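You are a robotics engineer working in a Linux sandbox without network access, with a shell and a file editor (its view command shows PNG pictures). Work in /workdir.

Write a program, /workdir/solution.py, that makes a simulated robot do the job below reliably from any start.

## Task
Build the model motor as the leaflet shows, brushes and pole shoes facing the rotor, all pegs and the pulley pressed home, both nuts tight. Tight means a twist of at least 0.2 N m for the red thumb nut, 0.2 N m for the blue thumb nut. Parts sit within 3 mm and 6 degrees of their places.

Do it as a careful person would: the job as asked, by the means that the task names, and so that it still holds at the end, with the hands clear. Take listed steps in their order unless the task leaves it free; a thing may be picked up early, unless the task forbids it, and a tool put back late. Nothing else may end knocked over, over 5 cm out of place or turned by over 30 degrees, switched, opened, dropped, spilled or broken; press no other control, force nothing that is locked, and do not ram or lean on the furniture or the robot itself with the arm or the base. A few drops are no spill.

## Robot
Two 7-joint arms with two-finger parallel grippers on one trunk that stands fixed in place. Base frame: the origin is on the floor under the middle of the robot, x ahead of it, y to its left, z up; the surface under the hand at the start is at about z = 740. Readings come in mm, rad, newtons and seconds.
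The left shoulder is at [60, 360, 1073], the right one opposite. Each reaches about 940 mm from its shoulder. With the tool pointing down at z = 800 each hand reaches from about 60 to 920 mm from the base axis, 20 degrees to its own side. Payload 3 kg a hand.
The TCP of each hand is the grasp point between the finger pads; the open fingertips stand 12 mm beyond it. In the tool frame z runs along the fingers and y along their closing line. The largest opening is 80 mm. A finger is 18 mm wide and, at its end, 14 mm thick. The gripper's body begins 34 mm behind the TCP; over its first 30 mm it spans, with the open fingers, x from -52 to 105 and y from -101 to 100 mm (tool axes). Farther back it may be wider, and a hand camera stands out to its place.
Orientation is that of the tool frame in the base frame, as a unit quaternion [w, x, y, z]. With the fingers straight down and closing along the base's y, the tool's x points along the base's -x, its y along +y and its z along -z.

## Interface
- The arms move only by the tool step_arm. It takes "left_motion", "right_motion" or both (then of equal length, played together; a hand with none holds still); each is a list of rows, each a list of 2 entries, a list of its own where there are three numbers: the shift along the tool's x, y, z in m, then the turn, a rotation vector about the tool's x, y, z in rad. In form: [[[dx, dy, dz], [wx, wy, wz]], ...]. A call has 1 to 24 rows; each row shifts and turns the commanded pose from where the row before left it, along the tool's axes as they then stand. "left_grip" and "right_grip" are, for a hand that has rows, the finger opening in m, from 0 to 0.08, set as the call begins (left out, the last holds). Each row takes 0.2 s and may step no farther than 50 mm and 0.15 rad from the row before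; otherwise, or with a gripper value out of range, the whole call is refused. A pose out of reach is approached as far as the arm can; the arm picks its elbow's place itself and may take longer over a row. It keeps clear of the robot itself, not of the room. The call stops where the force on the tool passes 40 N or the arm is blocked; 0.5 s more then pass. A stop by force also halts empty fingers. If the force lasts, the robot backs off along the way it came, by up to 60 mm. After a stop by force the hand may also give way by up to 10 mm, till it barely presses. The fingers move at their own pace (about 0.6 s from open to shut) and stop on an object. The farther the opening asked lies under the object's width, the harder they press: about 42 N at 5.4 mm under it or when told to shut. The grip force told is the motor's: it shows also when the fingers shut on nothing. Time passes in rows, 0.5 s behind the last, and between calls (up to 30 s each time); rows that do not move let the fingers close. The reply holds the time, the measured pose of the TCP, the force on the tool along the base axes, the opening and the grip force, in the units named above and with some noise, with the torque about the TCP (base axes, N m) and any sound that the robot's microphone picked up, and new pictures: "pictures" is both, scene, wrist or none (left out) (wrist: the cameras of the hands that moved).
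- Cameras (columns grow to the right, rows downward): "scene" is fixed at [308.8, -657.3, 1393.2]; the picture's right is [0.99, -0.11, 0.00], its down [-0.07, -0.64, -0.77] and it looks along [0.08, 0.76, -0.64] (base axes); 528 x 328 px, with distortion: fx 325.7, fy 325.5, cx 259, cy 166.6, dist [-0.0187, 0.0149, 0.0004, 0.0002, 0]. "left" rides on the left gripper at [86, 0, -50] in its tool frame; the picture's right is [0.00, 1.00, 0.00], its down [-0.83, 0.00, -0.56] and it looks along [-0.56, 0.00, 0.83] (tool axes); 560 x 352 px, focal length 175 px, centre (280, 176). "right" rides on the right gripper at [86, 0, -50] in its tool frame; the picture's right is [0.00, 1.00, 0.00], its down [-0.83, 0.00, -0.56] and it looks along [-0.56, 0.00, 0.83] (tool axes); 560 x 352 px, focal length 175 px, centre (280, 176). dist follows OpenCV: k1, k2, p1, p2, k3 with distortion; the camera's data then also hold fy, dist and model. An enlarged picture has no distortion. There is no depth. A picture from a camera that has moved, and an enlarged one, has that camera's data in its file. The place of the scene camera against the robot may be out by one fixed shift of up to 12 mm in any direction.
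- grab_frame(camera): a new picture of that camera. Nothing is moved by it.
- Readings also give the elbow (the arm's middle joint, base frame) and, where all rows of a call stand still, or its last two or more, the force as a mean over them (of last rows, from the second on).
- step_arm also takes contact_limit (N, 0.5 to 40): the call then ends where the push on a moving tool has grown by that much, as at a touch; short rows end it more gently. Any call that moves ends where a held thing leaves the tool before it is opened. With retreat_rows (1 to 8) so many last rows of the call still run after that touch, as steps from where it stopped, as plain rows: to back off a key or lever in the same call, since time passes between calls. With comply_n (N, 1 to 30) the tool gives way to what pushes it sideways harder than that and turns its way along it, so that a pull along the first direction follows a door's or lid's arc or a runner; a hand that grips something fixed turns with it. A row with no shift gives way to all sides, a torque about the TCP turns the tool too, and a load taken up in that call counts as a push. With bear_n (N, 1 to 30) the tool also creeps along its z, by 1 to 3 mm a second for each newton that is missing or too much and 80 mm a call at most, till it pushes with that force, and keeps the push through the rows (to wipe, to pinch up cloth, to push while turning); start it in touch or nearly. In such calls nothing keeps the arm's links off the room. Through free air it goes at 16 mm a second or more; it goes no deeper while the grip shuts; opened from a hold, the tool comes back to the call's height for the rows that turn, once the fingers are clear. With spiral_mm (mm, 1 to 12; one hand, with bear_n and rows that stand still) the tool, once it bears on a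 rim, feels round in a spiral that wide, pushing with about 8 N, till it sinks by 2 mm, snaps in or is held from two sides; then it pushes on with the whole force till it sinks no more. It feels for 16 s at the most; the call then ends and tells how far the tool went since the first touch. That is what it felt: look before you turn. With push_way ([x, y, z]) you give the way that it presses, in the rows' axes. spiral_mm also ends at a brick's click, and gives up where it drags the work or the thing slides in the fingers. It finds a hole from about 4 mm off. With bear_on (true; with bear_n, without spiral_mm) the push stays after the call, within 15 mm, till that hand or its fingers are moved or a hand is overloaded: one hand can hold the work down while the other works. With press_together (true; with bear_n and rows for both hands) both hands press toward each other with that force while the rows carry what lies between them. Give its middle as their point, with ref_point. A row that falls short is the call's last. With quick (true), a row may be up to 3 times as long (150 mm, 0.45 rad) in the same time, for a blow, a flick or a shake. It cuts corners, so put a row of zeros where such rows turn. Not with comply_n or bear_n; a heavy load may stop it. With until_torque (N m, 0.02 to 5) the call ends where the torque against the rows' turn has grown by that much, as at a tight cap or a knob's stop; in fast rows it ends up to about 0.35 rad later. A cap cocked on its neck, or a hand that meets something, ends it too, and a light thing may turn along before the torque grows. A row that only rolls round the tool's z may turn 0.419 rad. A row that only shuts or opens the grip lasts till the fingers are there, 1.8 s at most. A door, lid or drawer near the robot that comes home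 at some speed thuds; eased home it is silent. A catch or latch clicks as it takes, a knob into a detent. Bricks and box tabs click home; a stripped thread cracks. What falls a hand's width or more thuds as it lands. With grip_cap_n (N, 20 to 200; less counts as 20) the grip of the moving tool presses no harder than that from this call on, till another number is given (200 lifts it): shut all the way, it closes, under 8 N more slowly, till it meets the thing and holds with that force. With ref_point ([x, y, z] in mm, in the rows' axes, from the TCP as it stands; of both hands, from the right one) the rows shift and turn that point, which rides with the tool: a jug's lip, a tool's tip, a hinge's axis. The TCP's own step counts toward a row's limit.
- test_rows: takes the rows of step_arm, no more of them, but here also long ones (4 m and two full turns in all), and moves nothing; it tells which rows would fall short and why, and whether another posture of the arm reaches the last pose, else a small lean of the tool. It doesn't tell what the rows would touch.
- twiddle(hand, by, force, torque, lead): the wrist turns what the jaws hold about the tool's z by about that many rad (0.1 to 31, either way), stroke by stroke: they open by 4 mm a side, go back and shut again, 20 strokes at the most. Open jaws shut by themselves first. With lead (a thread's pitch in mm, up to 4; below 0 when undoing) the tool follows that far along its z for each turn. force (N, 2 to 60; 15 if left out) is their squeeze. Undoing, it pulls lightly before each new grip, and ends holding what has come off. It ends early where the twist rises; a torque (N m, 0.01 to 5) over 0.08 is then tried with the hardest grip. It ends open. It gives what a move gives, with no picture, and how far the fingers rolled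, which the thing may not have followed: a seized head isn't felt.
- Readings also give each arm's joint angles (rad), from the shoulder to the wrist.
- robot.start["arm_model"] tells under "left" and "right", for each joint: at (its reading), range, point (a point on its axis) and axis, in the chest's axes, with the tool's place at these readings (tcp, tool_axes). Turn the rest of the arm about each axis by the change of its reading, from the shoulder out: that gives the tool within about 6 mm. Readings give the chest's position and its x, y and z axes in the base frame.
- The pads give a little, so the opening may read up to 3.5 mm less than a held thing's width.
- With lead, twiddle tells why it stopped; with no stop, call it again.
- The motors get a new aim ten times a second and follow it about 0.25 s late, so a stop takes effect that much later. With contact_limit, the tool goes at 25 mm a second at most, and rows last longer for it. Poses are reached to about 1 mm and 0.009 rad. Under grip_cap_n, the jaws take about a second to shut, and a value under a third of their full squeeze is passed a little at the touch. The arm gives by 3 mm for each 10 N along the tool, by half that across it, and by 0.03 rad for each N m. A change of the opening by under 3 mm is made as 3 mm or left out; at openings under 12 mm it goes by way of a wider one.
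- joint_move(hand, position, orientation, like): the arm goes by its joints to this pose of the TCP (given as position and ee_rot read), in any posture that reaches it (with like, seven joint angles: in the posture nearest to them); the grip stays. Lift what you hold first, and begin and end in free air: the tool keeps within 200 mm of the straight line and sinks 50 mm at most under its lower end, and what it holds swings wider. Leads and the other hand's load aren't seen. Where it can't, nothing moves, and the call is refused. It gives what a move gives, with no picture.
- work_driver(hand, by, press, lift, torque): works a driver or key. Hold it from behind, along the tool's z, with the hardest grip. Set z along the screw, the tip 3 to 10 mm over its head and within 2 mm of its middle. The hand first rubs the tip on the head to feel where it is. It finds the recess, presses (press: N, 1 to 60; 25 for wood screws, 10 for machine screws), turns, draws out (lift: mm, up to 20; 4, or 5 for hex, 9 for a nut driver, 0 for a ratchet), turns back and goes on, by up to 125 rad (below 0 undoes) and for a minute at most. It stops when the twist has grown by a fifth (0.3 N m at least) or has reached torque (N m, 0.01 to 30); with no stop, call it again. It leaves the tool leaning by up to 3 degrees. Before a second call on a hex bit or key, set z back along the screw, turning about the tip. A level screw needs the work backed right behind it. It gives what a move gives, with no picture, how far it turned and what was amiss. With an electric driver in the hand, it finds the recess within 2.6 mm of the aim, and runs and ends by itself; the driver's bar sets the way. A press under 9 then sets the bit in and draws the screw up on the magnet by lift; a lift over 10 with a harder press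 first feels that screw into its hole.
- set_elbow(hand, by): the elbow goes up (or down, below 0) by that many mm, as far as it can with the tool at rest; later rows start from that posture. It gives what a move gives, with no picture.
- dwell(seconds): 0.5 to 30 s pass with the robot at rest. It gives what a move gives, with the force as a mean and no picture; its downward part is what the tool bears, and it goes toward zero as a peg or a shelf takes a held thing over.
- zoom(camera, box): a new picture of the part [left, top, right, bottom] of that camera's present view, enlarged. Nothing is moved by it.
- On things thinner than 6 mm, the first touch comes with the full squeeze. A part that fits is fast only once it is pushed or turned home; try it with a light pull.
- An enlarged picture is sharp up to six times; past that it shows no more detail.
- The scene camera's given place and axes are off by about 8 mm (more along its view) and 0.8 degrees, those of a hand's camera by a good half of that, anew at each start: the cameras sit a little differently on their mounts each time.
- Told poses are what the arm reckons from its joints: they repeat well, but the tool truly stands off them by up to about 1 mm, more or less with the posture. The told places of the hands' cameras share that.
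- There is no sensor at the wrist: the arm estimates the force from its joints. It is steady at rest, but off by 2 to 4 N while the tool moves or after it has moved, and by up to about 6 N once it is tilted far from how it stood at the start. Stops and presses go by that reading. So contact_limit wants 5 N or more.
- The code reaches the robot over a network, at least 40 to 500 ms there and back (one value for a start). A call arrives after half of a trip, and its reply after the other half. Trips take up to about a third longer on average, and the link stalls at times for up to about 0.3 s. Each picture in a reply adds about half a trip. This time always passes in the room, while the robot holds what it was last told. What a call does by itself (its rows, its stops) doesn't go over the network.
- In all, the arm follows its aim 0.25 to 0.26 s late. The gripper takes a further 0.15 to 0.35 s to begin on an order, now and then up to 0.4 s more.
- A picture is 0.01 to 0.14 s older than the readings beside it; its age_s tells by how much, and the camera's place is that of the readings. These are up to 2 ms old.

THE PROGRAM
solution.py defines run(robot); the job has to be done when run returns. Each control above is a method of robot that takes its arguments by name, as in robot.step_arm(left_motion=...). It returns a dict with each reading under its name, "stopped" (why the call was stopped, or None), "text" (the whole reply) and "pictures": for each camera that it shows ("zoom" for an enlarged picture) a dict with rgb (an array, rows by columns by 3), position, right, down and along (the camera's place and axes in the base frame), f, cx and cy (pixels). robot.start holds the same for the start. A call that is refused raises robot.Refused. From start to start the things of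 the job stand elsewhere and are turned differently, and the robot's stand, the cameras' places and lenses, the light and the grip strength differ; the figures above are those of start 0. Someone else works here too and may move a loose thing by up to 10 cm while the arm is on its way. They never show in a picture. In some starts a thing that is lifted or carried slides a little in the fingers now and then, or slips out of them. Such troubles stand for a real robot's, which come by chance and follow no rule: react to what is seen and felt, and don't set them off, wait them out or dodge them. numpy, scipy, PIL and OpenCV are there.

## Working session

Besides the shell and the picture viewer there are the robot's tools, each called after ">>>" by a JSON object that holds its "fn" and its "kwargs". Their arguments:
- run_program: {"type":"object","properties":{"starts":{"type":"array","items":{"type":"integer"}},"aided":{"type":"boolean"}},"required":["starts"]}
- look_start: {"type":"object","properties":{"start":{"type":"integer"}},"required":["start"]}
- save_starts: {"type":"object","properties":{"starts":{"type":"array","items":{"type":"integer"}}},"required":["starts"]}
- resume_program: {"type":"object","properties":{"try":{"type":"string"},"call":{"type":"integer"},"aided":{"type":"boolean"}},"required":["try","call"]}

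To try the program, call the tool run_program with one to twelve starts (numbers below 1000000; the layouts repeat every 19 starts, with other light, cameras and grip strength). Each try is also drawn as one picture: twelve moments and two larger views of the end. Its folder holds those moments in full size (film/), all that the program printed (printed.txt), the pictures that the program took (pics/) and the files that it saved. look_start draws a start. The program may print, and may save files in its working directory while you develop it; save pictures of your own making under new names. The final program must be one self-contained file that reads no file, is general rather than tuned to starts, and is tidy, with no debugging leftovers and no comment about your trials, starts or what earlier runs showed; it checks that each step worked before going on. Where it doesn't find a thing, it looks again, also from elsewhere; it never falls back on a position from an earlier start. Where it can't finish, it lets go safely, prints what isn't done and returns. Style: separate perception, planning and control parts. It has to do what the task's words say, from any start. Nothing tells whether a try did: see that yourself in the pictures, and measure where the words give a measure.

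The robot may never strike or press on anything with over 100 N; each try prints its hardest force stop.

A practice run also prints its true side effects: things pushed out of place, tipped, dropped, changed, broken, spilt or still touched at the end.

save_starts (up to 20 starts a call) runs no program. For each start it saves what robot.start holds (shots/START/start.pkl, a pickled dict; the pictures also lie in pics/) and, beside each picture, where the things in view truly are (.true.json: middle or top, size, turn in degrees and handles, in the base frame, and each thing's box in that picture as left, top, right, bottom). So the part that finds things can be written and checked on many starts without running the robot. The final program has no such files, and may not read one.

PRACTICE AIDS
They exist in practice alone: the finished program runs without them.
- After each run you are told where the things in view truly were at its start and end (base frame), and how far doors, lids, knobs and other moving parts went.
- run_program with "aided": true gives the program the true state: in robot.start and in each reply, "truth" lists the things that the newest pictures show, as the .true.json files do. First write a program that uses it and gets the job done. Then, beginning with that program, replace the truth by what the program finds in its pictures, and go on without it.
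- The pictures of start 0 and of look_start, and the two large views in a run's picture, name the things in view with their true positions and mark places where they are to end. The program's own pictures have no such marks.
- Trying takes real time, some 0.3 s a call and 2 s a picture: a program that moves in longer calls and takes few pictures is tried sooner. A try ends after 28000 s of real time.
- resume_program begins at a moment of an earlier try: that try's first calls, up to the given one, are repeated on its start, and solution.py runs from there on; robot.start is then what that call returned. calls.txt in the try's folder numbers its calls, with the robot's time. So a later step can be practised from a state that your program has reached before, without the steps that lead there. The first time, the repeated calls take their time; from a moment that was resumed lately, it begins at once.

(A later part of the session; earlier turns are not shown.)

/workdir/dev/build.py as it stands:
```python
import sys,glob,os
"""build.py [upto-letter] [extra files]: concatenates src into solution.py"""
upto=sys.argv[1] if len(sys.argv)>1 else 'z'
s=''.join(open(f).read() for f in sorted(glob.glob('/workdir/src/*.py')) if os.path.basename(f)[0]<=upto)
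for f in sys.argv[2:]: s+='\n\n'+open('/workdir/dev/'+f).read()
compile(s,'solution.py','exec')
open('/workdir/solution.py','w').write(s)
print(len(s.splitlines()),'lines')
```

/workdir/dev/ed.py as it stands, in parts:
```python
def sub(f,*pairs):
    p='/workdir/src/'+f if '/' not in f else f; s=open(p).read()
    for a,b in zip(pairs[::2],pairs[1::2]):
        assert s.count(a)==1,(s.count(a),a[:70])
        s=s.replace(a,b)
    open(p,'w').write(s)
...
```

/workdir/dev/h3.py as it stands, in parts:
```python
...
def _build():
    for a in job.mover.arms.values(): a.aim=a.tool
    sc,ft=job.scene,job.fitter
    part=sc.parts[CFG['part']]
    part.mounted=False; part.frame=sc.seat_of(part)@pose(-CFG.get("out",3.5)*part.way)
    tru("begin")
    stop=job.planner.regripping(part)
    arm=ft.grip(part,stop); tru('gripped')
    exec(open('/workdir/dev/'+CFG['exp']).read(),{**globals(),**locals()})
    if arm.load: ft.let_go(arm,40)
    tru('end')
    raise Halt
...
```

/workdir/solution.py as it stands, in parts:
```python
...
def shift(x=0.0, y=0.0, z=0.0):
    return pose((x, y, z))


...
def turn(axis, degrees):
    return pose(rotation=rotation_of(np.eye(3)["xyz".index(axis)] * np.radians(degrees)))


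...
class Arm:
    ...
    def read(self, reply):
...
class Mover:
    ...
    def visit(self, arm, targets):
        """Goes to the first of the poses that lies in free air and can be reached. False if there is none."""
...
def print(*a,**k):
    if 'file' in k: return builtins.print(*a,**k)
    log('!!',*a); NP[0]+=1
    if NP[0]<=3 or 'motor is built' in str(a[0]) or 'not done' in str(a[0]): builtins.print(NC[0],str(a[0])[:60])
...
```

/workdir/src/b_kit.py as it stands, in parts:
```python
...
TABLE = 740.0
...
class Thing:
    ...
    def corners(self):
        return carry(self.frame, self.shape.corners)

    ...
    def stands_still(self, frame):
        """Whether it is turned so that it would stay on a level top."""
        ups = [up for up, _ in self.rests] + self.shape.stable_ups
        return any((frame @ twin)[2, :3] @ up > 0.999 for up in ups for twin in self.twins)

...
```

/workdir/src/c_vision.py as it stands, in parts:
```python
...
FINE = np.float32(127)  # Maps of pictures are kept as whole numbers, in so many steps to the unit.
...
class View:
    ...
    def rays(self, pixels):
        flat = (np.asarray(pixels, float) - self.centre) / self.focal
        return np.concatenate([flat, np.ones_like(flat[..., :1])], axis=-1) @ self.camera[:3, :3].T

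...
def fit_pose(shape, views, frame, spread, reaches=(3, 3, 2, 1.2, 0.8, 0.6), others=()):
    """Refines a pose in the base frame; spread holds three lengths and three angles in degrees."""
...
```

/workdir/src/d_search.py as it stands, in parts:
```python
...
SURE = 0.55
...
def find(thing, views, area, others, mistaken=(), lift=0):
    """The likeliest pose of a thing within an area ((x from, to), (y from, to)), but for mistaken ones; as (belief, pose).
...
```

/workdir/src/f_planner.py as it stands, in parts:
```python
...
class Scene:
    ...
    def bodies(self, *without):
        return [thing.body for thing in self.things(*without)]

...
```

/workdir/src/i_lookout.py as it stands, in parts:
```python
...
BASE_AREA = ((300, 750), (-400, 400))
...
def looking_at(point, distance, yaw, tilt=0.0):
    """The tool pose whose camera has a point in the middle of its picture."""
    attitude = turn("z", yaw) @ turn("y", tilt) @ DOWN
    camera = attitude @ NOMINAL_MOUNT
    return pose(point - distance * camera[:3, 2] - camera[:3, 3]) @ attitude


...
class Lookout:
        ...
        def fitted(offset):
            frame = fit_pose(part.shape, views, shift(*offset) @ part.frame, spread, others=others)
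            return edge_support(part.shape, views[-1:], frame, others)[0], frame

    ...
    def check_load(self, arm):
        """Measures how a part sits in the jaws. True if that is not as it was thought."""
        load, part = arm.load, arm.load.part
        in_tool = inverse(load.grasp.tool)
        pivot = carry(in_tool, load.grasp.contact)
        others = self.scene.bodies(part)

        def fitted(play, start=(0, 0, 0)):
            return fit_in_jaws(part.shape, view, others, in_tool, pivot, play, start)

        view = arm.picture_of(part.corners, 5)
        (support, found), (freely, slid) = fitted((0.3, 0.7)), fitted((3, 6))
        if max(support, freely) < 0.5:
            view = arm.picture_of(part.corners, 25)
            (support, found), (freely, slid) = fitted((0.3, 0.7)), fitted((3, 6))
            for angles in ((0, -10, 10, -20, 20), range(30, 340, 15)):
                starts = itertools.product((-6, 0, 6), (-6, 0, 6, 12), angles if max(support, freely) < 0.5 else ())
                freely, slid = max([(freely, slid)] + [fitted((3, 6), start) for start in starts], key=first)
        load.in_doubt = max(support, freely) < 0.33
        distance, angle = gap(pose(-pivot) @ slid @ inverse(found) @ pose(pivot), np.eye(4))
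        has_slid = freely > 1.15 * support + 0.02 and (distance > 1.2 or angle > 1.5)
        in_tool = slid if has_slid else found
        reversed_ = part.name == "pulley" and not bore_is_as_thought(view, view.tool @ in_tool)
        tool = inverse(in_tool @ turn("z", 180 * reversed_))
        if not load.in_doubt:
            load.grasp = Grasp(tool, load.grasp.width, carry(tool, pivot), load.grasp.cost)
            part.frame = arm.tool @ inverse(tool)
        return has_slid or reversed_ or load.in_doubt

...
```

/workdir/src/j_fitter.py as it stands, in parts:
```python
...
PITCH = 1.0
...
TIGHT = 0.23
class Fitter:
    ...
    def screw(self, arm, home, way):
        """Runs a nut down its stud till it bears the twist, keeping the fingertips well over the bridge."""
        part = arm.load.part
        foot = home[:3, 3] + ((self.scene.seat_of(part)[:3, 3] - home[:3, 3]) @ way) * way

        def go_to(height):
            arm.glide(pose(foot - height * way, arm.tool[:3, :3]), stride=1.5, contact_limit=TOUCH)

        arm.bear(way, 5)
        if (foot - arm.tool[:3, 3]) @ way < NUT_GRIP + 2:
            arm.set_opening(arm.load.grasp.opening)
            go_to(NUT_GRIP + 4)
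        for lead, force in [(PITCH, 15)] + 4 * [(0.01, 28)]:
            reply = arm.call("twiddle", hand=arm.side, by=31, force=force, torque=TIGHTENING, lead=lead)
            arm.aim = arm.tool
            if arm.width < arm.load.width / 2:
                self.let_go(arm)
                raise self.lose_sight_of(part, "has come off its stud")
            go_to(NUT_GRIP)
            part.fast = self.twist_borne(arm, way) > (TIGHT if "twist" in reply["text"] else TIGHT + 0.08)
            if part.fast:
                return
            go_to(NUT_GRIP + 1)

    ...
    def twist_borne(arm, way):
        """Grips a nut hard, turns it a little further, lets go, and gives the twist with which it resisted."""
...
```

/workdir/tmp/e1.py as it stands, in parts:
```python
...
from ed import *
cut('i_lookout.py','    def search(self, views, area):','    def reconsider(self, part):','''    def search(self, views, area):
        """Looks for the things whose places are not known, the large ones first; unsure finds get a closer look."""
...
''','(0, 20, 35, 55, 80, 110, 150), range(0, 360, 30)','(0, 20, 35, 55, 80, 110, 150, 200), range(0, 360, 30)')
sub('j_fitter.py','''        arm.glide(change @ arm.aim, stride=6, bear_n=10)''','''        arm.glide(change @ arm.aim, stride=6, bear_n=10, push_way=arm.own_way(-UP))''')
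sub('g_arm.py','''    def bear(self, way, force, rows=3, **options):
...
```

```bash
cd /workdir; cat > tmp/e.py <<'EOF'
import sys; sys.path.insert(0,'/workdir/dev')
from ed import *
sub('j_fitter.py','''        for lead, force in [(PITCH, 15)] + 4 * [(0.01, 28)]:
''','''        stalls = 0
        for lead, force in [(PITCH, 15)] + 5 * [(0.01, 28)]:
''','''            part.fast = self.twist_borne(arm, way) > (TIGHT if "twist" in reply["text"] else TIGHT + 0.08)
''','''            stalls += "twist" in reply["text"]
            part.fast = self.twist_borne(arm, way) > (TIGHT if stalls > 1 else TIGHT + 0.08)
''')
sub('i_lookout.py','''            for angles in ((0, -10, 10, -20, 20), range(30, 340, 15)):
                starts = itertools.product((-6, 0, 6), (-6, 0, 6, 12), angles if max(support, freely) < 0.5 else ())
                freely, slid = max([(freely, slid)] + [fitted((3, 6), start) for start in starts], key=first)
''','''        for angles, enough in (((0, -6, 6, -12, 12, -20, 20), 0.6), (range(30, 340, 15), SURE)):
            starts = itertools.product((-6, 0, 6), (-6, 0, 6, 12), angles if max(support, freely) < enough else ())
            freely, slid = max([(freely, slid)] + [fitted((3, 6), start) for start in starts], key=first)
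''')
EOF
python3 tmp/e.py; sed -n '/def check_load/,/def refit_motor/p' src/i_lookout.py
for f in $(grep -l '  twist 0.\(17\|2\) ' runs/0{39,40,41,42}_*/log.txt); do echo $f; grep -E 'twid|  twist' $f | sed -E 's/.*(\] w [0-9.]+)/\1/' | cut -c1-130; done | head -40
```

```text
    def check_load(self, arm):
        """Measures how a part sits in the jaws. True if that is not as it was thought."""
        load, part = arm.load, arm.load.part
        in_tool = inverse(load.grasp.tool)
        pivot = carry(in_tool, load.grasp.contact)
        others = self.scene.bodies(part)

        def fitted(play, start=(0, 0, 0)):
            return fit_in_jaws(part.shape, view, others, in_tool, pivot, play, start)

        view = arm.picture_of(part.corners, 5)
        (support, found), (freely, slid) = fitted((0.3, 0.7)), fitted((3, 6))
        if max(support, freely) < 0.5:
            view = arm.picture_of(part.corners, 25)
            (support, found), (freely, slid) = fitted((0.3, 0.7)), fitted((3, 6))
        for angles, enough in (((0, -6, 6, -12, 12, -20, 20), 0.6), (range(30, 340, 15), SURE)):
            starts = itertools.product((-6, 0, 6), (-6, 0, 6, 12), angles if max(support, freely) < enough else ())
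            freely, slid = max([(freely, slid)] + [fitted((3, 6), start) for start in starts], key=first)
        load.in_doubt = max(support, freely) < 0.33
        distance, angle = gap(pose(-pivot) @ slid @ inverse(found) @ pose(pivot), np.eye(4))
        has_slid = freely > 1.15 * support + 0.02 and (distance > 1.2 or angle > 1.5)
        in_tool = slid if has_slid else found
        reversed_ = part.name == "pulley" and not bore_is_as_thought(view, view.tool @ in_tool)
        tool = inverse(in_tool @ turn("z", 180 * reversed_))
        if not load.in_doubt:
            load.grasp = Grasp(tool, load.grasp.width, carry(tool, pivot), load.grasp.cost)
            part.frame = arm.tool @ inverse(tool)
        return has_slid or reversed_ or load.in_doubt

    def refit_motor(self, views):
runs/039_start52/log.txt
] w 40.0  fingers rolled: 17.279 strokes: 7
  twist 0.0 [ 0.07  0.02 -0.05]
] w 38.9  fingers rolled: 15.533 strokes: 6
  twist 0.05 [ 0.06  0.09 -0.01]
] w 39.2 the twist at the wrist rose to the torque asked for fingers rolled: 8.727 strokes: 5
  twist 0.45 [-0.03  0.26 -0.22]
] w 40.0  fingers rolled: 17.628 strokes: 7
  twist -0.06 [-0.03 -0.11 -0.09]
] w 38.9  fingers rolled: 15.533 strokes: 6
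  twist 0.02 [ 0.1  -0.06 -0.21]
] w 38.9  fingers rolled: 8.29 strokes: 6
  twist 0.17 [-0.12  0.04 -0.04]
] w 39.2  fingers rolled: 17.104 strokes: 6
  twist 0.2 [ 0.1  -0.05  0.04]
] w 39.2  fingers rolled: 12.392 strokes: 5
  twist 0.32 [ 0.14 -0.06 -0.03]
runs/041_start5/log.txt
] w 39.4  fingers rolled: 20.246 strokes: 7
  twist -0.02 [-0.11 -0.03 -0.01]
] w 38.4  fingers rolled: 15.533 strokes: 6
  twist 0.0 [-0.01  0.02 -0.01]
] w 38.4  fingers rolled: 15.708 strokes: 6
  twist -0.04 [ 0.05 -0.15 -0.01]
] w 38.4  fingers rolled: 15.533 strokes: 6
  twist 0.04 [-0.08  0.11  0.  ]
] w 38.4  fingers rolled: 15.533 strokes: 6
  twist 0.01 [-0.1  -0.08 -0.04]
] w 38.4  fingers rolled: 17.104 strokes: 6
  twist -0.06 [ 0.14 -0.02  0.08]
] w 38.4  fingers rolled: 15.533 strokes: 6
  twist -0.08 [ 0.13 -0.02  0.02]
] w 38.4  fingers rolled: 15.708 strokes: 6
  twist 0.1 [ 0.11 -0.15 -0.07]
] w 38.4  fingers rolled: 15.533 strokes: 6
  twist -0.01 [ 0.1  -0.09  0.03]
] w 38.4  fingers rolled: 15.533 strokes: 6
  twist -0.11 [-0.13 -0.09  0.16]
] w 38.4  fingers rolled: 17.104 strokes: 6
  twist 0.0 [-0.09  0.02 -0.01]
```

```bash
cd /workdir; python3 dev/build.py z; awk 'length>125{print FILENAME": "FNR": "length}' solution.py | wc -l; awk '{if(length>m)m=length}END{print m}' solution.py; grep -n '#' solution.py | grep -v '=====' | cut -c1-150; grep -n 'open(\|import \|print(' solution.py | cut -c1-120; python3 - <<'EOF'
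import ast,re,collections
s=open('solution.py').read(); t=ast.parse(s)
names=collections.Counter(re.findall(r'[A-Za-z_]\w*',s))
for n in ast.walk(t):
    if isinstance(n,(ast.FunctionDef,ast.ClassDef)) and names[n.name]<2 and not n.name.startswith('__'): print('unused',n.name)
for n in t.body:
    if isinstance(n,ast.Assign):
        for x in ast.walk(n.targets[0]):
            if isinstance(x,ast.Name) and names[x.id]<2: print('unused',x.id)
EOF
```

```text
3007 lines
9
129
20:# Geometry
237:# The kit. Every part is described as it stands in the finished motor: z up, x along the
238:# rotor towards the pulley, the origin in the middle of the face that it sits on.
323:# Changes of pose after which the base's outline or its markings look much the same from afar.
519:# The hand as boxes (x, y and z ranges) in the tool frame: body, rear block, camera, its rod, wrist.
542:# Perception: pictures, and fitting shapes to them
546:FINE = np.float32(127)  # Maps of pictures are kept as whole numbers, in so many steps to the unit.
758:# Perception: finding things in wide views of the table
761:# Red against green, yellow against blue and log brightness against the white table: (means, spreads).
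1124:# Planning: the arms' reach, and the room that the hands need
1873:# Control: one arm, its gripper and its camera
2051:# Control: moving both arms about the table
2167:# Perception with the arms: surveys of the table and close looks
2534:# Control: picking parts up, passing them on and bringing them home
2842:# The job
7:import collections
8:import contextlib
9:import functools
10:import itertools
11:import operator
12:from dataclasses import dataclass, field
14:import cv2
15:import numpy as np
16:from scipy.spatial import ConvexHull, KDTree
17:from scipy.spatial.transform import Rotation
2897:                    print(trouble)
2956:                print(trouble)
2959:                print(trouble)
2973:                print(trouble)
2999:            print(trouble)
3003:            print("not done: " + ", ".join(left_over) if left_over else "the motor is built")
unused rays
```

```bash
cd /workdir && ls src dev && grep -n "def rays" -A14 src/c_vision.py && grep -n "\.rays(" src/*.py; awk 'length>125 {print FILENAME": "FNR": "length}' src/*.py
```

```text
dev:
build.py
cal1.py
cal2.py
cal3.py
cfg.txt
common.py
dbg.py
det.py
dims.py
dry.py
e1.py
ed.py
ev.py
explore.py
h1.py
h2.py
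h3.py
h4.py
kin.py
lg
lost.py
lost2.py
odd.py
off.py
pl.py
quiet.md
rep.py
srch.py
st
sv.py
t.py
t2.py
tile.py
tl.py
tl2.py
truth.py
x1.py
x2.py
xdev.py
xlib.py

src:
a_geometry.py
b_kit.py
c_vision.py
d_search.py
e_kinematics.py
f_planner.py
g_arm.py
h_mover.py
i_lookout.py
j_fitter.py
k_job.py
42:    def rays(self, pixels):
43-        flat = (np.asarray(pixels, float) - self.centre) / self.focal
44-        return np.concatenate([flat, np.ones_like(flat[..., :1])], axis=-1) @ self.camera[:3, :3].T
45-
46-    def contains(self, pixels, margin=2):
47-        return np.all((pixels >= margin) & (pixels <= self.size - 1 - margin), axis=-1)
48-
49-    def shows(self, points, others=()):
50-        """Which points are in the picture and not behind a known thing."""
51-        free = self.contains(self.project(points))
52-        eye = self.camera[:3, 3]
53-        for shape, frame in [*self.hiders, *others]:
54-            towards, to_middle = unit(points - eye), carry(frame, shape.middle) - eye
55-            near = free & (np.linalg.norm(np.cross(towards, to_middle), axis=1) < shape.radius)
56-            if near.any():
src/b_kit.py: 91: 126
src/b_kit.py: 243: 126
src/d_search.py: 71: 126
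src/d_search.py: 312: 126
src/f_planner.py: 539: 126
src/f_planner.py: 561: 129
src/i_lookout.py: 64: 126
src/i_lookout.py: 191: 127
src/i_lookout.py: 349: 126
```

```bash
cd /workdir && cat src/k_job.py
```

```text
# ======================================================================================
# The job
# ======================================================================================

ATTEMPTS = 8
HOME = {"loose": 1.5, "screwed": 1.5, "pressed": 2.5}
SKEWS = (-10, -5, 5, 10)


class Job:
    """Mounts the parts in the order of the leaflet."""

    def __init__(self, robot):
        self.scene = Scene()
        self.mover = Mover(robot, self.scene)
        self.planner = self.mover.planner
        self.lookout = Lookout(self.scene, self.mover)
        self.fitter = Fitter(self.scene, self.mover, self.lookout)

    def loaded_arm(self):
        return next((arm for arm in self.mover.arms.values() if arm.load), None)

    def put_aside(self, part, depth=3):
        """Lays a part elsewhere or, if no hand can take it where it lies, does something about that."""
        planner, fitter = self.planner, self.fitter
        other = planner.blocker(part, False) if depth else None
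        if other is None:
            if stop := planner.lifting(part) or planner.lifting(part, SKEWS):
                return fitter.lay_down(fitter.pick(part, stop))
            if drag := planner.dragging(part):
                return fitter.drag(part, *drag)
            other = depth and (planner.hindrance(part, planner.lifting) or planner.hindrance(part, planner.dragging))
        if not other:
            self.lookout.reconsider(part)
            raise Trouble(f"no hand can take the {part.name}")
        return self.put_aside(other, depth - 1)

    def get_ready(self, part=None):
        """Empties the hands of anything but the part, and makes sure of the base's place."""
        self.lookout.locate(self.scene.base)
        arm = self.loaded_arm()
        if arm and arm.load.part is not part:
            self.fitter.lay_down(arm)

    def clear_ground(self):
        """Moves the parts that the growing motor would shut in."""
        for part in self.scene.parts:
            for _ in range(6):
                try:
                    self.get_ready()
                    if part.last_seen is not None:
                        self.lookout.locate(part)
                    if part.frame is None or not self.planner.gets_shut_in(part):
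                        break
                    self.put_aside(part)
                except Trouble as trouble:
                    print(trouble)

    def fetch(self, part):
        """Clears the way for a part, rights it if need be, and picks it up."""
        planner, fitter = self.planner, self.fitter
        for _ in range(5):
            self.lookout.locate(part)
            if other := planner.blocker(part):
                self.put_aside(other)
            elif stop := planner.picking(part):
                return fitter.pick(part, stop)
            elif other := planner.hindrance(part, planner.picking):
                self.put_aside(other)
            elif stop := planner.righting(part):
                fitter.lay_down(fitter.pick(part, stop), righted=True)
            else:
                self.put_aside(part)
        raise Trouble(f"the way for the {part.name} is not clear")

    def deliver(self, arm):
        """Brings a held part home, by way of the other hand if need be."""
        part = arm.load.part
        for _ in range(7):
            if arm.load.in_doubt or arm.load.misses > 1:
                break
            stop = self.planner.placing(part, arm.side, arm.load.grasp)
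            stops = None if stop else self.planner.handover(part, arm.side, arm.load.grasp)
            if stop:
                if self.fitter.bring_home(arm, stop):
                    return arm
            elif stops:
                arm = self.fitter.hand_over(arm, *stops)
            else:
                break
        self.fitter.lay_down(arm)
        raise Trouble(f"the {part.name} has to be taken afresh")

    def attempt(self, part):
        """One go at a part from whatever state it is in. True if it is home."""
        self.get_ready(part)
        arm = self.loaded_arm()
        if arm is None:
            self.lookout.locate(part)
            arm = self.fetch(part) if self.scene.pose_in_seat(part) is None else self.fitter.take_in_seat(part)
        if arm.load:
            arm = self.deliver(arm)
        proud = self.lookout.check_seating(arm, part)
        if proud is None and self.scene.pose_in_seat(part) is not None:
            part.forget()
        if proud is None:
            raise Trouble(f"the {part.name} is not on its seat")
        return proud < HOME[part.fit] and (part.fast or part.fit == "loose")

    def mount(self, part):
        self.planner.shunned.clear()
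        for _ in range(ATTEMPTS):
            try:
                part.mounted = self.attempt(part)
            except Displaced as trouble:
                print(trouble)
                self.scene.forget_motor()
            except Trouble as trouble:
                print(trouble)
            if part.mounted:
                return True
        return False

    def go_over(self, part):
        """Looks again at a part that was home, and counts it as not mounted if it has risen since."""
        part.mounted = False
        for _ in range(3):
            try:
                self.get_ready()
                part.mounted = part.fast = self.lookout.is_flush(part)
                return
            except Trouble as trouble:
                print(trouble)

    def build(self):
        self.lookout.first_survey()
        self.clear_ground()
        while part := next((part for part in self.scene.parts if not part.mounted), None):
            if not self.mount(part):
                return
            for other in part.levers:
                self.go_over(other)

    def wind_up(self):
        """Leaves nothing in the hands, and takes them clear of the work."""
        for arm in self.mover.arms.values():
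            for step in (self.fitter.lay_down, self.fitter.set_down):
                with contextlib.suppress(Trouble):
                    if arm.load:
                        step(arm)
        for arm in self.mover.arms.values():
            with contextlib.suppress(Trouble):
                self.mover.park(arm)

    def run(self):
        try:
            self.build()
        except Trouble as trouble:
            print(trouble)
        finally:
            self.wind_up()
            left_over = [part.name for part in self.scene.parts if not part.mounted]
            print("not done: " + ", ".join(left_over) if left_over else "the motor is built")


def run(robot):
    Job(robot).run()
```

```bash
cd /workdir && cat src/j_fitter.py
```

```text
# ======================================================================================
# Control: picking parts up, passing them on and bringing them home
# ======================================================================================

TOUCH = 7.0
PULL = 9.0
HOVER = 6.0
PITCH = 1.0
NUT_GRIP = 15.5
TIGHTENING = 0.35
TIGHT = 0.23


class Fitter:
    """The skills that handle one part."""

    def __init__(self, scene, mover, lookout):
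        self.scene, self.mover, self.planner, self.lookout = scene, mover, mover.planner, lookout

    def close_on(self, arm, part, grasp, slack=0.0):
        """Shuts the jaws and checks by their width that they have the part."""
        arm.set_opening(0)
        if not -4.5 < arm.width - grasp.width < 1.5 + slack:
            arm.set_opening(max(grasp.opening, arm.width + JAW_PLAY))
            arm.glide(arm.aim @ shift(z=-45), stride=15)
            return False
        tool = inverse(part.frame) @ arm.tool
        tool = tool @ shift(y=(inverse(tool) @ grasp.tool)[1, 3])
        arm.load = Load(part, Grasp(tool, grasp.width, grasp.contact, grasp.cost), arm.width)
        return True

    def let_go(self, arm, back=45.0):
        opening, arm.load = arm.load.grasp.opening, None
        arm.set_opening(opening)
        arm.glide(arm.aim @ shift(z=-15), arm.aim @ shift(z=-back), stride=12)

    @staticmethod
    def lose_sight_of(thing, why):
        thing.forget()
        return Trouble(f"the {thing.name} {why}")

    def approach(self, part, stop, opening):
        """Brings a hand to 40 mm short of a grasp, looking at the part twice on the way."""
        arm, views, in_part = self.mover.take_turn(stop.side), [], inverse(part.frame) @ stop.tool
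        self.mover.travel(arm, stop.tool @ shift(z=-85), stop.joints, opening)
        if not self.lookout.close_look(arm, part, views):
            raise self.lose_sight_of(part, "is not where it was seen")
        self.mover.expect_free(arm, arm.glide(part.frame @ in_part @ shift(z=-40), stride=20))
        if not self.lookout.close_look(arm, part, views):
            raise self.lose_sight_of(part, "has moved")
        return arm

    @staticmethod
    def reach_in(arm, tool, opening=None):
        """Feels its way to a grasp; draws back and gives False if something is in the way."""
        start = arm.aim
        arm.glide(tool @ shift(z=-16), tool, stride=5, opening=opening, contact_limit=TOUCH)
        if gap(arm.tool, tool)[0] > 3:
            arm.glide(start, stride=15)
            return False
        return True

    def grip(self, part, stop):
        grasp, skew = stop.grasp, inverse(part.frame) @ stop.frame
        slack = gap(skew, np.eye(4))[1] / 4
        arm = self.approach(part, stop, grasp.opening + slack)
        part.frame = part.frame @ skew
        tool = part.frame @ grasp.tool
        tool = shift(z=max(TABLE + 1.2 - lowest_points(hand_boxes(grasp.opening), tool).min(), 0)) @ tool
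        if not self.reach_in(arm, tool) or not self.close_on(arm, part, grasp, slack):
            self.planner.shun(arm.side, tool)
            raise self.lose_sight_of(part, "could not be gripped as planned")
        return arm

    def pick(self, part, stop):
        arm = self.grip(part, stop)
        start = arm.aim
        if arm.glide(shift(z=12) @ start, stride=4, contact_limit=16)["stopped"]:
            arm.glide(start, stride=4, contact_limit=16)
            self.let_go(arm)
            raise self.lose_sight_of(part, "is caught on something")
        self.mover.expect_free(arm, arm.glide(shift(z=45) @ start, stride=10))
        self.lookout.check_load(arm)
        return arm

    def drag(self, part, stop, end):
        """Slides a part over the table under the fingertips."""
        change = end @ inverse(stop.tool)
        arm = self.approach(part, stop, stop.grasp.width)
        tool = part.frame @ stop.grasp.tool
        arm.glide(shift(z=8) @ tool, shift(z=-4) @ tool, stride=4, contact_limit=TOUCH)
        arm.bear(-UP, 10, 2)
        arm.glide(change @ arm.aim, stride=6, bear_n=10, push_way=arm.own_way(-UP))
        arm.glide(shift(z=50) @ arm.aim, stride=15)
        part.frame = change @ part.frame
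        if not self.lookout.close_look(arm, part, []):
            part.forget()

    def hand_over(self, giver, giving, taking):
        part, taker, grasp, views = giver.load.part, giver.other, taking.grasp, []
        self.mover.travel(giver, giving.tool, giving.joints)
        if self.lookout.check_load(giver):
            return giver
        self.mover.travel(taker, part.frame @ grasp.tool @ shift(z=-70), taking.joints, grasp.opening)
        offset = np.eye(4)
        for back in (35, 0):
            held = part.frame
            part.frame = offset @ held
            if not self.lookout.close_look(taker, part, views, (1.5, 1.5, 1.5, 0.7, 0.7, 0.7)):
                taker.glide(taker.aim @ shift(z=-40), stride=20)
                raise Trouble(f"the {taker.side} hand does not see the {part.name}")
            seen, offset = part.frame, part.frame @ inverse(held)
            taker.glide(seen @ grasp.tool @ shift(z=-back), stride=5, contact_limit=TOUCH)
        part.frame = seen
        if gap(taker.tool, seen @ grasp.tool)[0] > 3:
            taker.glide(taker.aim @ shift(z=-60), stride=15)
            raise Trouble(f"the {taker.side} hand could not reach the {part.name}")
        if not self.close_on(taker, part, grasp):
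            raise Trouble(f"the {taker.side} hand did not grip the {part.name}")
        self.let_go(giver, 60)
        self.lookout.check_load(taker)
        return taker

    def lay_down(self, arm, righted=False):
        """Lays the held part on a free spot."""
        part = arm.load.part
        stop = self.planner.laying(part, arm.side, arm.load.grasp, righted)
        if stop is None:
            raise Trouble(f"there is no place for the {part.name}")
        self.mover.take_turn(arm.side)
        self.mover.travel(arm, shift(z=70) @ stop.tool, stop.joints)
        self.set_down(arm, stop.tool)
        if not self.lookout.close_look(arm, part, []):
            part.forget()

    def set_down(self, arm, tool=None):
        """Lowers the held part till it touches, at the tool pose or else straight below, and lets go."""
        tool = shift(z=TABLE - arm.load.part.corners[:, 2].min()) @ arm.aim if tool is None else tool
        if not arm.glide(shift(z=15) @ tool, stride=5, contact_limit=TOUCH)["stopped"]:
            arm.glide(shift(z=-3) @ tool, stride=2.5, contact_limit=TOUCH)
        self.let_go(arm)

    @contextlib.contextmanager
    def braced_for(self, part):
        """Has the other hand hold the motor while a part is pushed on sideways."""
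        if not part.goes_on_sideways:
            yield
            return
        stop, post = self.planner.bracing(), self.scene.parts[0]
        arm = self.mover.arms[stop.side]
        self.mover.travel(arm, stop.tool @ shift(z=-50), stop.joints, stop.grasp.opening)
        if not self.lookout.check_motor(arm, post, []) or not self.reach_in(arm, self.planner.bracing().tool):
            raise Trouble("the motor cannot be held")
        try:
            arm.set_opening(0)
            if abs(arm.width - stop.grasp.width) > 4:
                raise Trouble("the motor was not gripped")
            yield
        finally:
            arm.set_opening(stop.grasp.opening + 6)
            arm.glide(arm.aim @ shift(z=-60), stride=15)

    def bring_home(self, arm, stop):
        """Brings the held part onto its seat and lets go. False if things have shifted and it needs a new plan."""
        part, scene, views = arm.load.part, self.scene, []
        twin = inverse(scene.seat_of(part)) @ stop.frame

        def tool_at(out):
            return scene.seat_of(part) @ pose(-out * part.way) @ twin @ arm.load.grasp.tool

        def all_in_place():
            if self.lookout.check_load(arm):
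                return False
            if self.lookout.check_motor(arm, part, views):
                return True
            arm.glide(shift(z=40) @ arm.aim, stride=15)
            raise Displaced("the motor is not where it was seen")

        hover, part.fast = part.travel + HOVER, False
        self.mover.take_turn(arm.side)
        self.mover.travel(arm, shift(z=40) @ tool_at(hover), stop.joints)
        if not all_in_place():
            return False
        with self.braced_for(part):
            arm.glide(shift(z=38) @ tool_at(hover), tool_at(hover), stride=5, contact_limit=TOUCH)
            if not all_in_place():
                return False
            self.enter(arm, tool_at(hover - 2), tool_at(0))
            if not part.fast:
                self.finish(arm, tool_at(0))
            self.let_go(arm, 40)
        return True

    def enter(self, arm, start, home):
        """Starts a part into its seat, feeling round for it if it stands on the rim."""
        part = arm.load.part
        way = self.scene.seat_of(part)[:3, :3] @ part.way
        pressed = part.fit == "pressed"

        def on_the_rim():
            entered = part.travel - (home[:3, 3] - arm.tool[:3, 3]) @ way
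            return not part.fast and entered < part.bite

        arm.glide(start, pose((7 - part.travel) * way) @ home, stride=2, contact_limit=14 if pressed else TOUCH)
        if on_the_rim() and part.fit == "screwed":
            arm.bear(way, 5)
        if on_the_rim():
            arm.bear(way, 15 if pressed else 8, spiral_mm=2 if part.goes_on_sideways else 4)
        if on_the_rim() and self.draw_out(arm, start):
            arm.load.misses += 1
            arm.glide(shift(z=30) @ start, stride=6)
            raise Trouble(f"the {part.name} does not go in")

    def draw_out(self, arm, clear):
        """Pulls lightly on a part in its seat, to a tool pose. True if it comes; one that holds is left as it was."""
        part = arm.load.part
        way, pull = self.scene.seat_of(part)[:3, :3] @ part.way, PULL + part.weight
        arm.settle()
        start, at_rest = arm.aim, arm.force
        if arm.glide(clear, stride=2, contact_limit=pull)["stopped"] or (arm.force - at_rest) @ way > pull - 2.5:
            arm.glide(start, stride=2, contact_limit=pull + TOUCH)
            return False
        return True

    def finish(self, arm, home):
        """Takes a part that has entered the rest of the way, as its fit asks."""
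        part = arm.load.part
        way = self.scene.seat_of(part)[:3, :3] @ part.way
        home = pose(((home[:3, 3] - arm.aim[:3, 3]) @ way) * way) @ arm.aim
        if part.fit == "loose":
            arm.glide(pose(3 * way) @ home, stride=2.5, contact_limit=TOUCH + 2)
        elif part.fit == "pressed":
            self.press(arm, home, way)
        else:
            self.screw(arm, home, way)

    @staticmethod
    def press(arm, home, way):
        """Presses ever harder till the part snaps home.

        The arm's own spring turns overshoot into force. As it gives twice as much along the tool as across it,
        the overshoot is slanted so that the push is straight.
        """
        part, along = arm.load.part, home[:3, 2]
        straight = way + (way @ along) * along
        for overshoot, stride in ((7, 1.5), (11, 1.5), (15, 1.5), (17, 4), (20, 6)):
            arm.glide(pose(overshoot * straight / (straight @ way)) @ home, stride=stride)
            if part.fast:
                break
        arm.glide(pose(((arm.tool[:3, 3] - home[:3, 3]) @ way) * way) @ home, stride=3)

    def screw(self, arm, home, way):
        """Runs a nut down its stud till it bears the twist, keeping the fingertips well over the bridge."""
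        part = arm.load.part
        foot = home[:3, 3] + ((self.scene.seat_of(part)[:3, 3] - home[:3, 3]) @ way) * way

        def go_to(height):
            arm.glide(pose(foot - height * way, arm.tool[:3, :3]), stride=1.5, contact_limit=TOUCH)

        arm.bear(way, 5)
        if (foot - arm.tool[:3, 3]) @ way < NUT_GRIP + 2:
            arm.set_opening(arm.load.grasp.opening)
            go_to(NUT_GRIP + 4)
        stalls = 0
        for lead, force in [(PITCH, 15)] + 5 * [(0.01, 28)]:
            reply = arm.call("twiddle", hand=arm.side, by=31, force=force, torque=TIGHTENING, lead=lead)
            arm.aim = arm.tool
            if arm.width < arm.load.width / 2:
                self.let_go(arm)
                raise self.lose_sight_of(part, "has come off its stud")
            go_to(NUT_GRIP)
            stalls += "twist" in reply["text"]
            part.fast = self.twist_borne(arm, way) > (TIGHT if stalls > 1 else TIGHT + 0.08)
            if part.fast:
                return
            go_to(NUT_GRIP + 1)

    @staticmethod
    def twist_borne(arm, way):
        """Grips a nut hard, turns it a little further, lets go, and gives the twist with which it resisted."""
        def twist_after(degrees):
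            arm.glide(arm.aim @ turn("z", degrees))
            return -arm.moment @ way

        arm.set_opening(0)
        loaded = [twist_after(degrees) for degrees in (3, 2, 2)]
        arm.set_opening(arm.load.grasp.opening)
        return np.median(loaded) - np.mean([twist_after(0) for _ in range(3)])

    def take_in_seat(self, part):
        """Takes hold of a part that is not yet home in its seat, and draws it out to be put in afresh.

        A nut, and a part that holds against the pull, is finished where it is and let go.
        """
        part.frame, part.fast = self.scene.pose_in_seat(part), False
        stop = self.planner.regripping(part)
        if stop is None:
            raise Trouble(f"no hand can get at the {part.name}")
        arm, seat = self.grip(part, stop), self.scene.seat_of(part)
        clear = pose(-(part.travel + 2) * seat[:3, :3] @ part.way) @ arm.aim
        with self.braced_for(part):
            if part.fit == "screwed" or not self.draw_out(arm, clear):
                self.finish(arm, seat @ stop.grasp.tool)
                part.fast |= part.fit == "pressed"
                self.let_go(arm, 40)
        return arm
```

```bash
cd /workdir && for p in "b_kit.py 91" "b_kit.py 243" "d_search.py 71" "d_search.py 312" "f_planner.py 539" "f_planner.py 561" "i_lookout.py 64" "i_lookout.py 191" "i_lookout.py 349"; do set -- $p; echo "== $1 $2"; sed -n "$(($2-2)),$(($2+2))p" src/$1; done
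```

```text
== b_kit.py 91

# Changes of pose after which the base's outline or its markings look much the same from afar.
BASE_LOOK_ALIKES = [np.eye(4), turn("z", 180), shift(-16) @ turn("z", 180), shift(16) @ turn("z", 180), shift(14), shift(-14)]


== b_kit.py 243
    def post(colour, x):
        pinches = [((0, 0, z), Y, 48) for z in (8, 15, 22, 29, 35)] + [((0, 0, 20.5), Z, 41)]
        pinches += [((0, y, z), X, 14) for y in (-15, 0, 15) for z in (9, 20)] + [((0, 15, 33), X, 14), ((0, -15, 33), X, 14)]
        return Part(f"{colour} post", post_shape(colour), flat[:1], HALF_TURN, None, shift(x), 14, "pressed", pinches)

== d_search.py 71
        if slack not in self.widened:
            kernel = cv2.getStructuringElement(cv2.MORPH_ELLIPSE, (2 * slack - 1, 2 * slack - 1))
            maps = np.array([cv2.GaussianBlur(cv2.dilate(edges / FINE, kernel), (0, 0), 0.8 * slack) for edges in self.edges])
            self.widened[slack] = packed(maps - 0.5 * maps.mean(axis=0))
        return self.widened[slack]
== d_search.py 312
        lying.append(thing.rest_near(free, 3.5, 7))
        poses.append((0.0, out_of_table(shape, free)))
    poses += [(0.05 * thing.stands_still(place), fit_pose(shape, views, place, (2, 2, 0.1, 0.1, 0.1, 2), (3, 2, 1.2), others))
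              for place in lying if place is not None]
    return max(((bonus + belief_in(shape, views, place, others), place) for bonus, place in poses), key=first)
== f_planner.py 539
        presses = [frame_from((*centre[:2], top), turn("z", yaw)[:3, :3] @ (start[:3, 1] if span else X), -Z)
                   @ turn("y", lean) @ shift(x, 0, -12)
                   for x, lean in ((0, 0), (-3, 0), (3, 0), (9, 20), (-9, -20)) for yaw in range(0, 360, 180 if span else 15)]
        presses.sort(key=lambda tool: -room_for(hand_boxes(round(span)), tool, cloud, 5))

== f_planner.py 561
            return None

        moves = itertools.product((0, 20, 35, 55, 80, 110, 150, 200), range(0, 360, 30), (0, 45, -45, 80, -80) if span else (0,))
        return cheapest([(length / 30 + abs(yaw) / 60, length, way, yaw) for length, way, yaw in moves
                         if length or (yaw and not way)], complete, 60)[1]
== i_lookout.py 64
            views = [view for _, view in taken]
            self.find_leaflet(views)
            belief, frame = max((find(scene.base, [view], BASE_AREA, scene.bodies() + mistaken) for view in views), key=first)
            if belief < 0.15:
                continue
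== i_lookout.py 191
        thing.frame = frame
        rests = {"rotor": rotor_rest_shape, "pulley": pulley_rest_shape}
        if thing.name in rests and abs(thing.corners[:, 2].min() - TABLE - thing.rests[0][1]) < 2.5 and abs(frame[2, 0]) < 0.2:
            name = f"{thing.name} rest"
            others = [fixture for fixture in self.scene.fixtures if fixture.name != name]
== i_lookout.py 349
            middle = carry(self.scene.seat_of(part), part.shape.middle)
            arm = self.mover.free_arm(middle)
            if self.mover.visit(arm, [looking_at(middle, distance + part.shape.radius, yaw) for distance in (130, 160, 190)]):
                proud = self.measure_seating(arm, part)
                if proud is not None:
```

```bash
cd /workdir && cat > tmp/edit_tidy.py <<'EOF'
import sys
sys.path.insert(0,'/workdir/dev')
from ed import sub, cut
sub('c_vision.py', '''    def rays(self, pixels):
        flat = (np.asarray(pixels, float) - self.centre) / self.focal
        return np.concatenate([flat, np.ones_like(flat[..., :1])], axis=-1) @ self.camera[:3, :3].T

''', '')
sub('b_kit.py', '''BASE_LOOK_ALIKES = [np.eye(4), turn("z", 180), shift(-16) @ turn("z", 180), shift(16) @ turn("z", 180), shift(14), shift(-14)]''',
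'''BASE_LOOK_ALIKES = [np.eye(4), turn("z", 180), shift(-16) @ turn("z", 180), shift(16) @ turn("z", 180),
                    shift(14), shift(-14)]''',
'''        pinches += [((0, y, z), X, 14) for y in (-15, 0, 15) for z in (9, 20)] + [((0, 15, 33), X, 14), ((0, -15, 33), X, 14)]
''','''        pinches += [((0, y, z), X, 14) for y in (-15, 0, 15) for z in (9, 20)] + [((0, y, 33), X, 14) for y in (15, -15)]
''')
sub('d_search.py', '''            maps = np.array([cv2.GaussianBlur(cv2.dilate(edges / FINE, kernel), (0, 0), 0.8 * slack) for edges in self.edges])
''','''            maps = np.array([cv2.GaussianBlur(cv2.dilate(edges / FINE, kernel), (0, 0), 0.8 * slack)
                             for edges in self.edges])
''',
'''    poses += [(0.05 * thing.stands_still(place), fit_pose(shape, views, place, (2, 2, 0.1, 0.1, 0.1, 2), (3, 2, 1.2), others))
              for place in lying if place is not None]
''','''    on_table = (2, 2, 0.1, 0.1, 0.1, 2)
    poses += [(0.05 * thing.stands_still(place), fit_pose(shape, views, place, on_table, (3, 2, 1.2), others))
              for place in lying if place is not None]
''')
sub('f_planner.py', '''                   for x, lean in ((0, 0), (-3, 0), (3, 0), (9, 20), (-9, -20)) for yaw in range(0, 360, 180 if span else 15)]
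''','''                   for x, lean in ((0, 0), (-3, 0), (3, 0), (9, 20), (-9, -20))
                   for yaw in range(0, 360, 180 if span else 15)]
''',
'''        moves = itertools.product((0, 20, 35, 55, 80, 110, 150, 200), range(0, 360, 30), (0, 45, -45, 80, -80) if span else (0,))
''','''        yaws = (0, 45, -45, 80, -80) if span else (0,)
        moves = itertools.product((0, 20, 35, 55, 80, 110, 150, 200), range(0, 360, 30), yaws)
''')
sub('i_lookout.py', '''            belief, frame = max((find(scene.base, [view], BASE_AREA, scene.bodies() + mistaken) for view in views), key=first)
''','''            finds = [find(scene.base, [view], BASE_AREA, scene.bodies() + mistaken) for view in views]
            belief, frame = max(finds, key=first)
''',
'''        if thing.name in rests and abs(thing.corners[:, 2].min() - TABLE - thing.rests[0][1]) < 2.5 and abs(frame[2, 0]) < 0.2:
''','''        level = abs(frame[2, 0]) < 0.2
        if thing.name in rests and level and abs(thing.corners[:, 2].min() - TABLE - thing.rests[0][1]) < 2.5:
''',
'''            if self.mover.visit(arm, [looking_at(middle, distance + part.shape.radius, yaw) for distance in (130, 160, 190)]):
''','''            tools = [looking_at(middle, distance + part.shape.radius, yaw) for distance in (130, 160, 190)]
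            if self.mover.visit(arm, tools):
''')
EOF
python3 tmp/edit_tidy.py && python3 dev/build.py z && python3 -m pyflakes solution.py 2>/dev/null; python3 -c "
import importlib.util,sys
s=importlib.util.spec_from_file_location('s','/workdir/solution.py');m=importlib.util.module_from_spec(s);s.loader.exec_module(m);print('ok')"; wc -l solution.py; awk 'length>125' solution.py | wc -l; grep -n "finds\b\|tools\b\|level\b\|on_table\|yaws" src/i_lookout.py src/d_search.py src/f_planner.py | head -50
```

```text
3011 lines
ok
3011 solution.py
0
src/i_lookout.py:58:        """Finds the leaflet and the base, measures the cameras on the base, and finds everything else."""
src/i_lookout.py:64:            finds = [find(scene.base, [view], BASE_AREA, scene.bodies() + mistaken) for view in views]
src/i_lookout.py:65:            belief, frame = max(finds, key=first)
src/i_lookout.py:84:        finds = [find(foot, [view], LEAFLET_AREA, []) for view in views if view.camera[0, 3] > 550]
src/i_lookout.py:86:                  for belief, frame in sorted(finds, key=first)[-3:] if belief > 0.1 for k in range(-2, 3)]
src/i_lookout.py:105:        for offset in itertools.product((0, 12, -12), repeat=2):
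src/i_lookout.py:122:        """Looks for the things whose places are not known, the large ones first; unsure finds get a closer look."""
src/i_lookout.py:144:            self.try_out(thing, functools.partial(find, thing, views, area, scene.bodies()))
src/i_lookout.py:146:            self.try_out(part, functools.partial(find_aloft, part, views, scene.base.middle, scene.bodies()))
src/i_lookout.py:192:        level = abs(frame[2, 0]) < 0.2
src/i_lookout.py:193:        if thing.name in rests and level and abs(thing.corners[:, 2].min() - TABLE - thing.rests[0][1]) < 2.5:
src/i_lookout.py:196:            level = frame_from(frame[:3, 3], np.cross(UP, frame[:3, 0]), UP)
src/i_lookout.py:197:            self.scene.fixtures = others + [Thing(name, rests[thing.name](), [], [], level)]
src/i_lookout.py:258:            shoved = max(map(fitted, itertools.product((-4, 0, 4), repeat=2)), key=first)
src/i_lookout.py:282:            starts = itertools.product((-6, 0, 6), (-6, 0, 6, 12), angles if max(support, freely) < enough else ())
src/i_lookout.py:301:            level = frame_from((*start[:2, 3], TABLE + BASE_HEIGHT), start[:3, 1] * (1, 1, 0), UP)
src/i_lookout.py:302:            frame = fit_pose(motor.shape, some, level, spread, reaches, others)
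src/i_lookout.py:346:    def inspect(self, part, yaws=(0, 80, -80, 160)):
src/i_lookout.py:348:        for yaw in yaws:
src/i_lookout.py:351:            tools = [looking_at(middle, distance + part.shape.radius, yaw) for distance in (130, 160, 190)]
src/i_lookout.py:352:            if self.mover.visit(arm, tools):
src/d_search.py:93:@functools.lru_cache(maxsize=None)
src/d_search.py:313:    on_table = (2, 2, 0.1, 0.1, 0.1, 2)
src/d_search.py:314:    poses += [(0.05 * thing.stands_still(place), fit_pose(shape, views, place, on_table, (3, 2, 1.2), others))
src/d_search.py:328:    finds = [(0.0, None)]
src/d_search.py:331:        return max(map(first, finds))
src/d_search.py:338:                    finds.append((belief, frame))
src/d_search.py:347:            seek(area_around(carry(max(finds, key=first)[1], thing.shape.middle), 30), [])
src/d_search.py:348:    return max(finds, key=first)
src/d_search.py:353:    shape, finds = part.shape, [(0.0, None)]
src/d_search.py:360:                finds.append((evidence_for(shape, views, frame, others), frame))
src/d_search.py:361:    return max(finds, key=first)
src/f_planner.py:10:@functools.lru_cache(maxsize=None)
src/f_planner.py:27:def room_along(boxes, tools, points):
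src/f_planner.py:29:    for tool in tools:
src/f_planner.py:94:@functools.lru_cache(maxsize=None)
src/f_planner.py:100:        for degrees, back in itertools.product(range(0, 360, 15), (0, 3.5, 7, 10.5)):
src/f_planner.py:287:        for twin, grasp, skew in itertools.product(part.twins, grasps_of(part), skews):
src/f_planner.py:344:                   for twin, grasp in itertools.product(part.twins, grasps_of(part))
src/f_planner.py:369:        level = frame_from((0, 0, 0), across, across * (across @ down) - down)
src/f_planner.py:370:        level = inverse(pose((giving.contact + taking.contact) / 2) @ level)
src/f_planner.py:375:        candidates = [((roll / 60) ** 2 * (not facing) + (yaw / 50) ** 2, turn("z", yaw) @ turn("y", roll) @ level)
src/f_planner.py:436:        return cheapest(self.takeovers(part, giving, places), functools.partial(self.meeting, part, side, giving), 8)[1]
src/f_planner.py:474:        for other, (frame, margin) in itertools.product(self.scene.loose(part), above + on_the_way):
src/f_planner.py:555:            for tool, (_, side) in itertools.product(presses[:24], sorted(self.sides_for(centre))):
src/f_planner.py:562:        yaws = (0, 45, -45, 80, -80) if span else (0,)
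src/f_planner.py:563:        moves = itertools.product((0, 20, 35, 55, 80, 110, 150, 200), range(0, 360, 30), yaws)
src/f_planner.py:648:        @functools.lru_cache(maxsize=None)
src/f_planner.py:657:        choices = itertools.product((0, 30, 65, 110, 170, 250), (0, 30, 65, 110, 170, 250), (0, 3))
```

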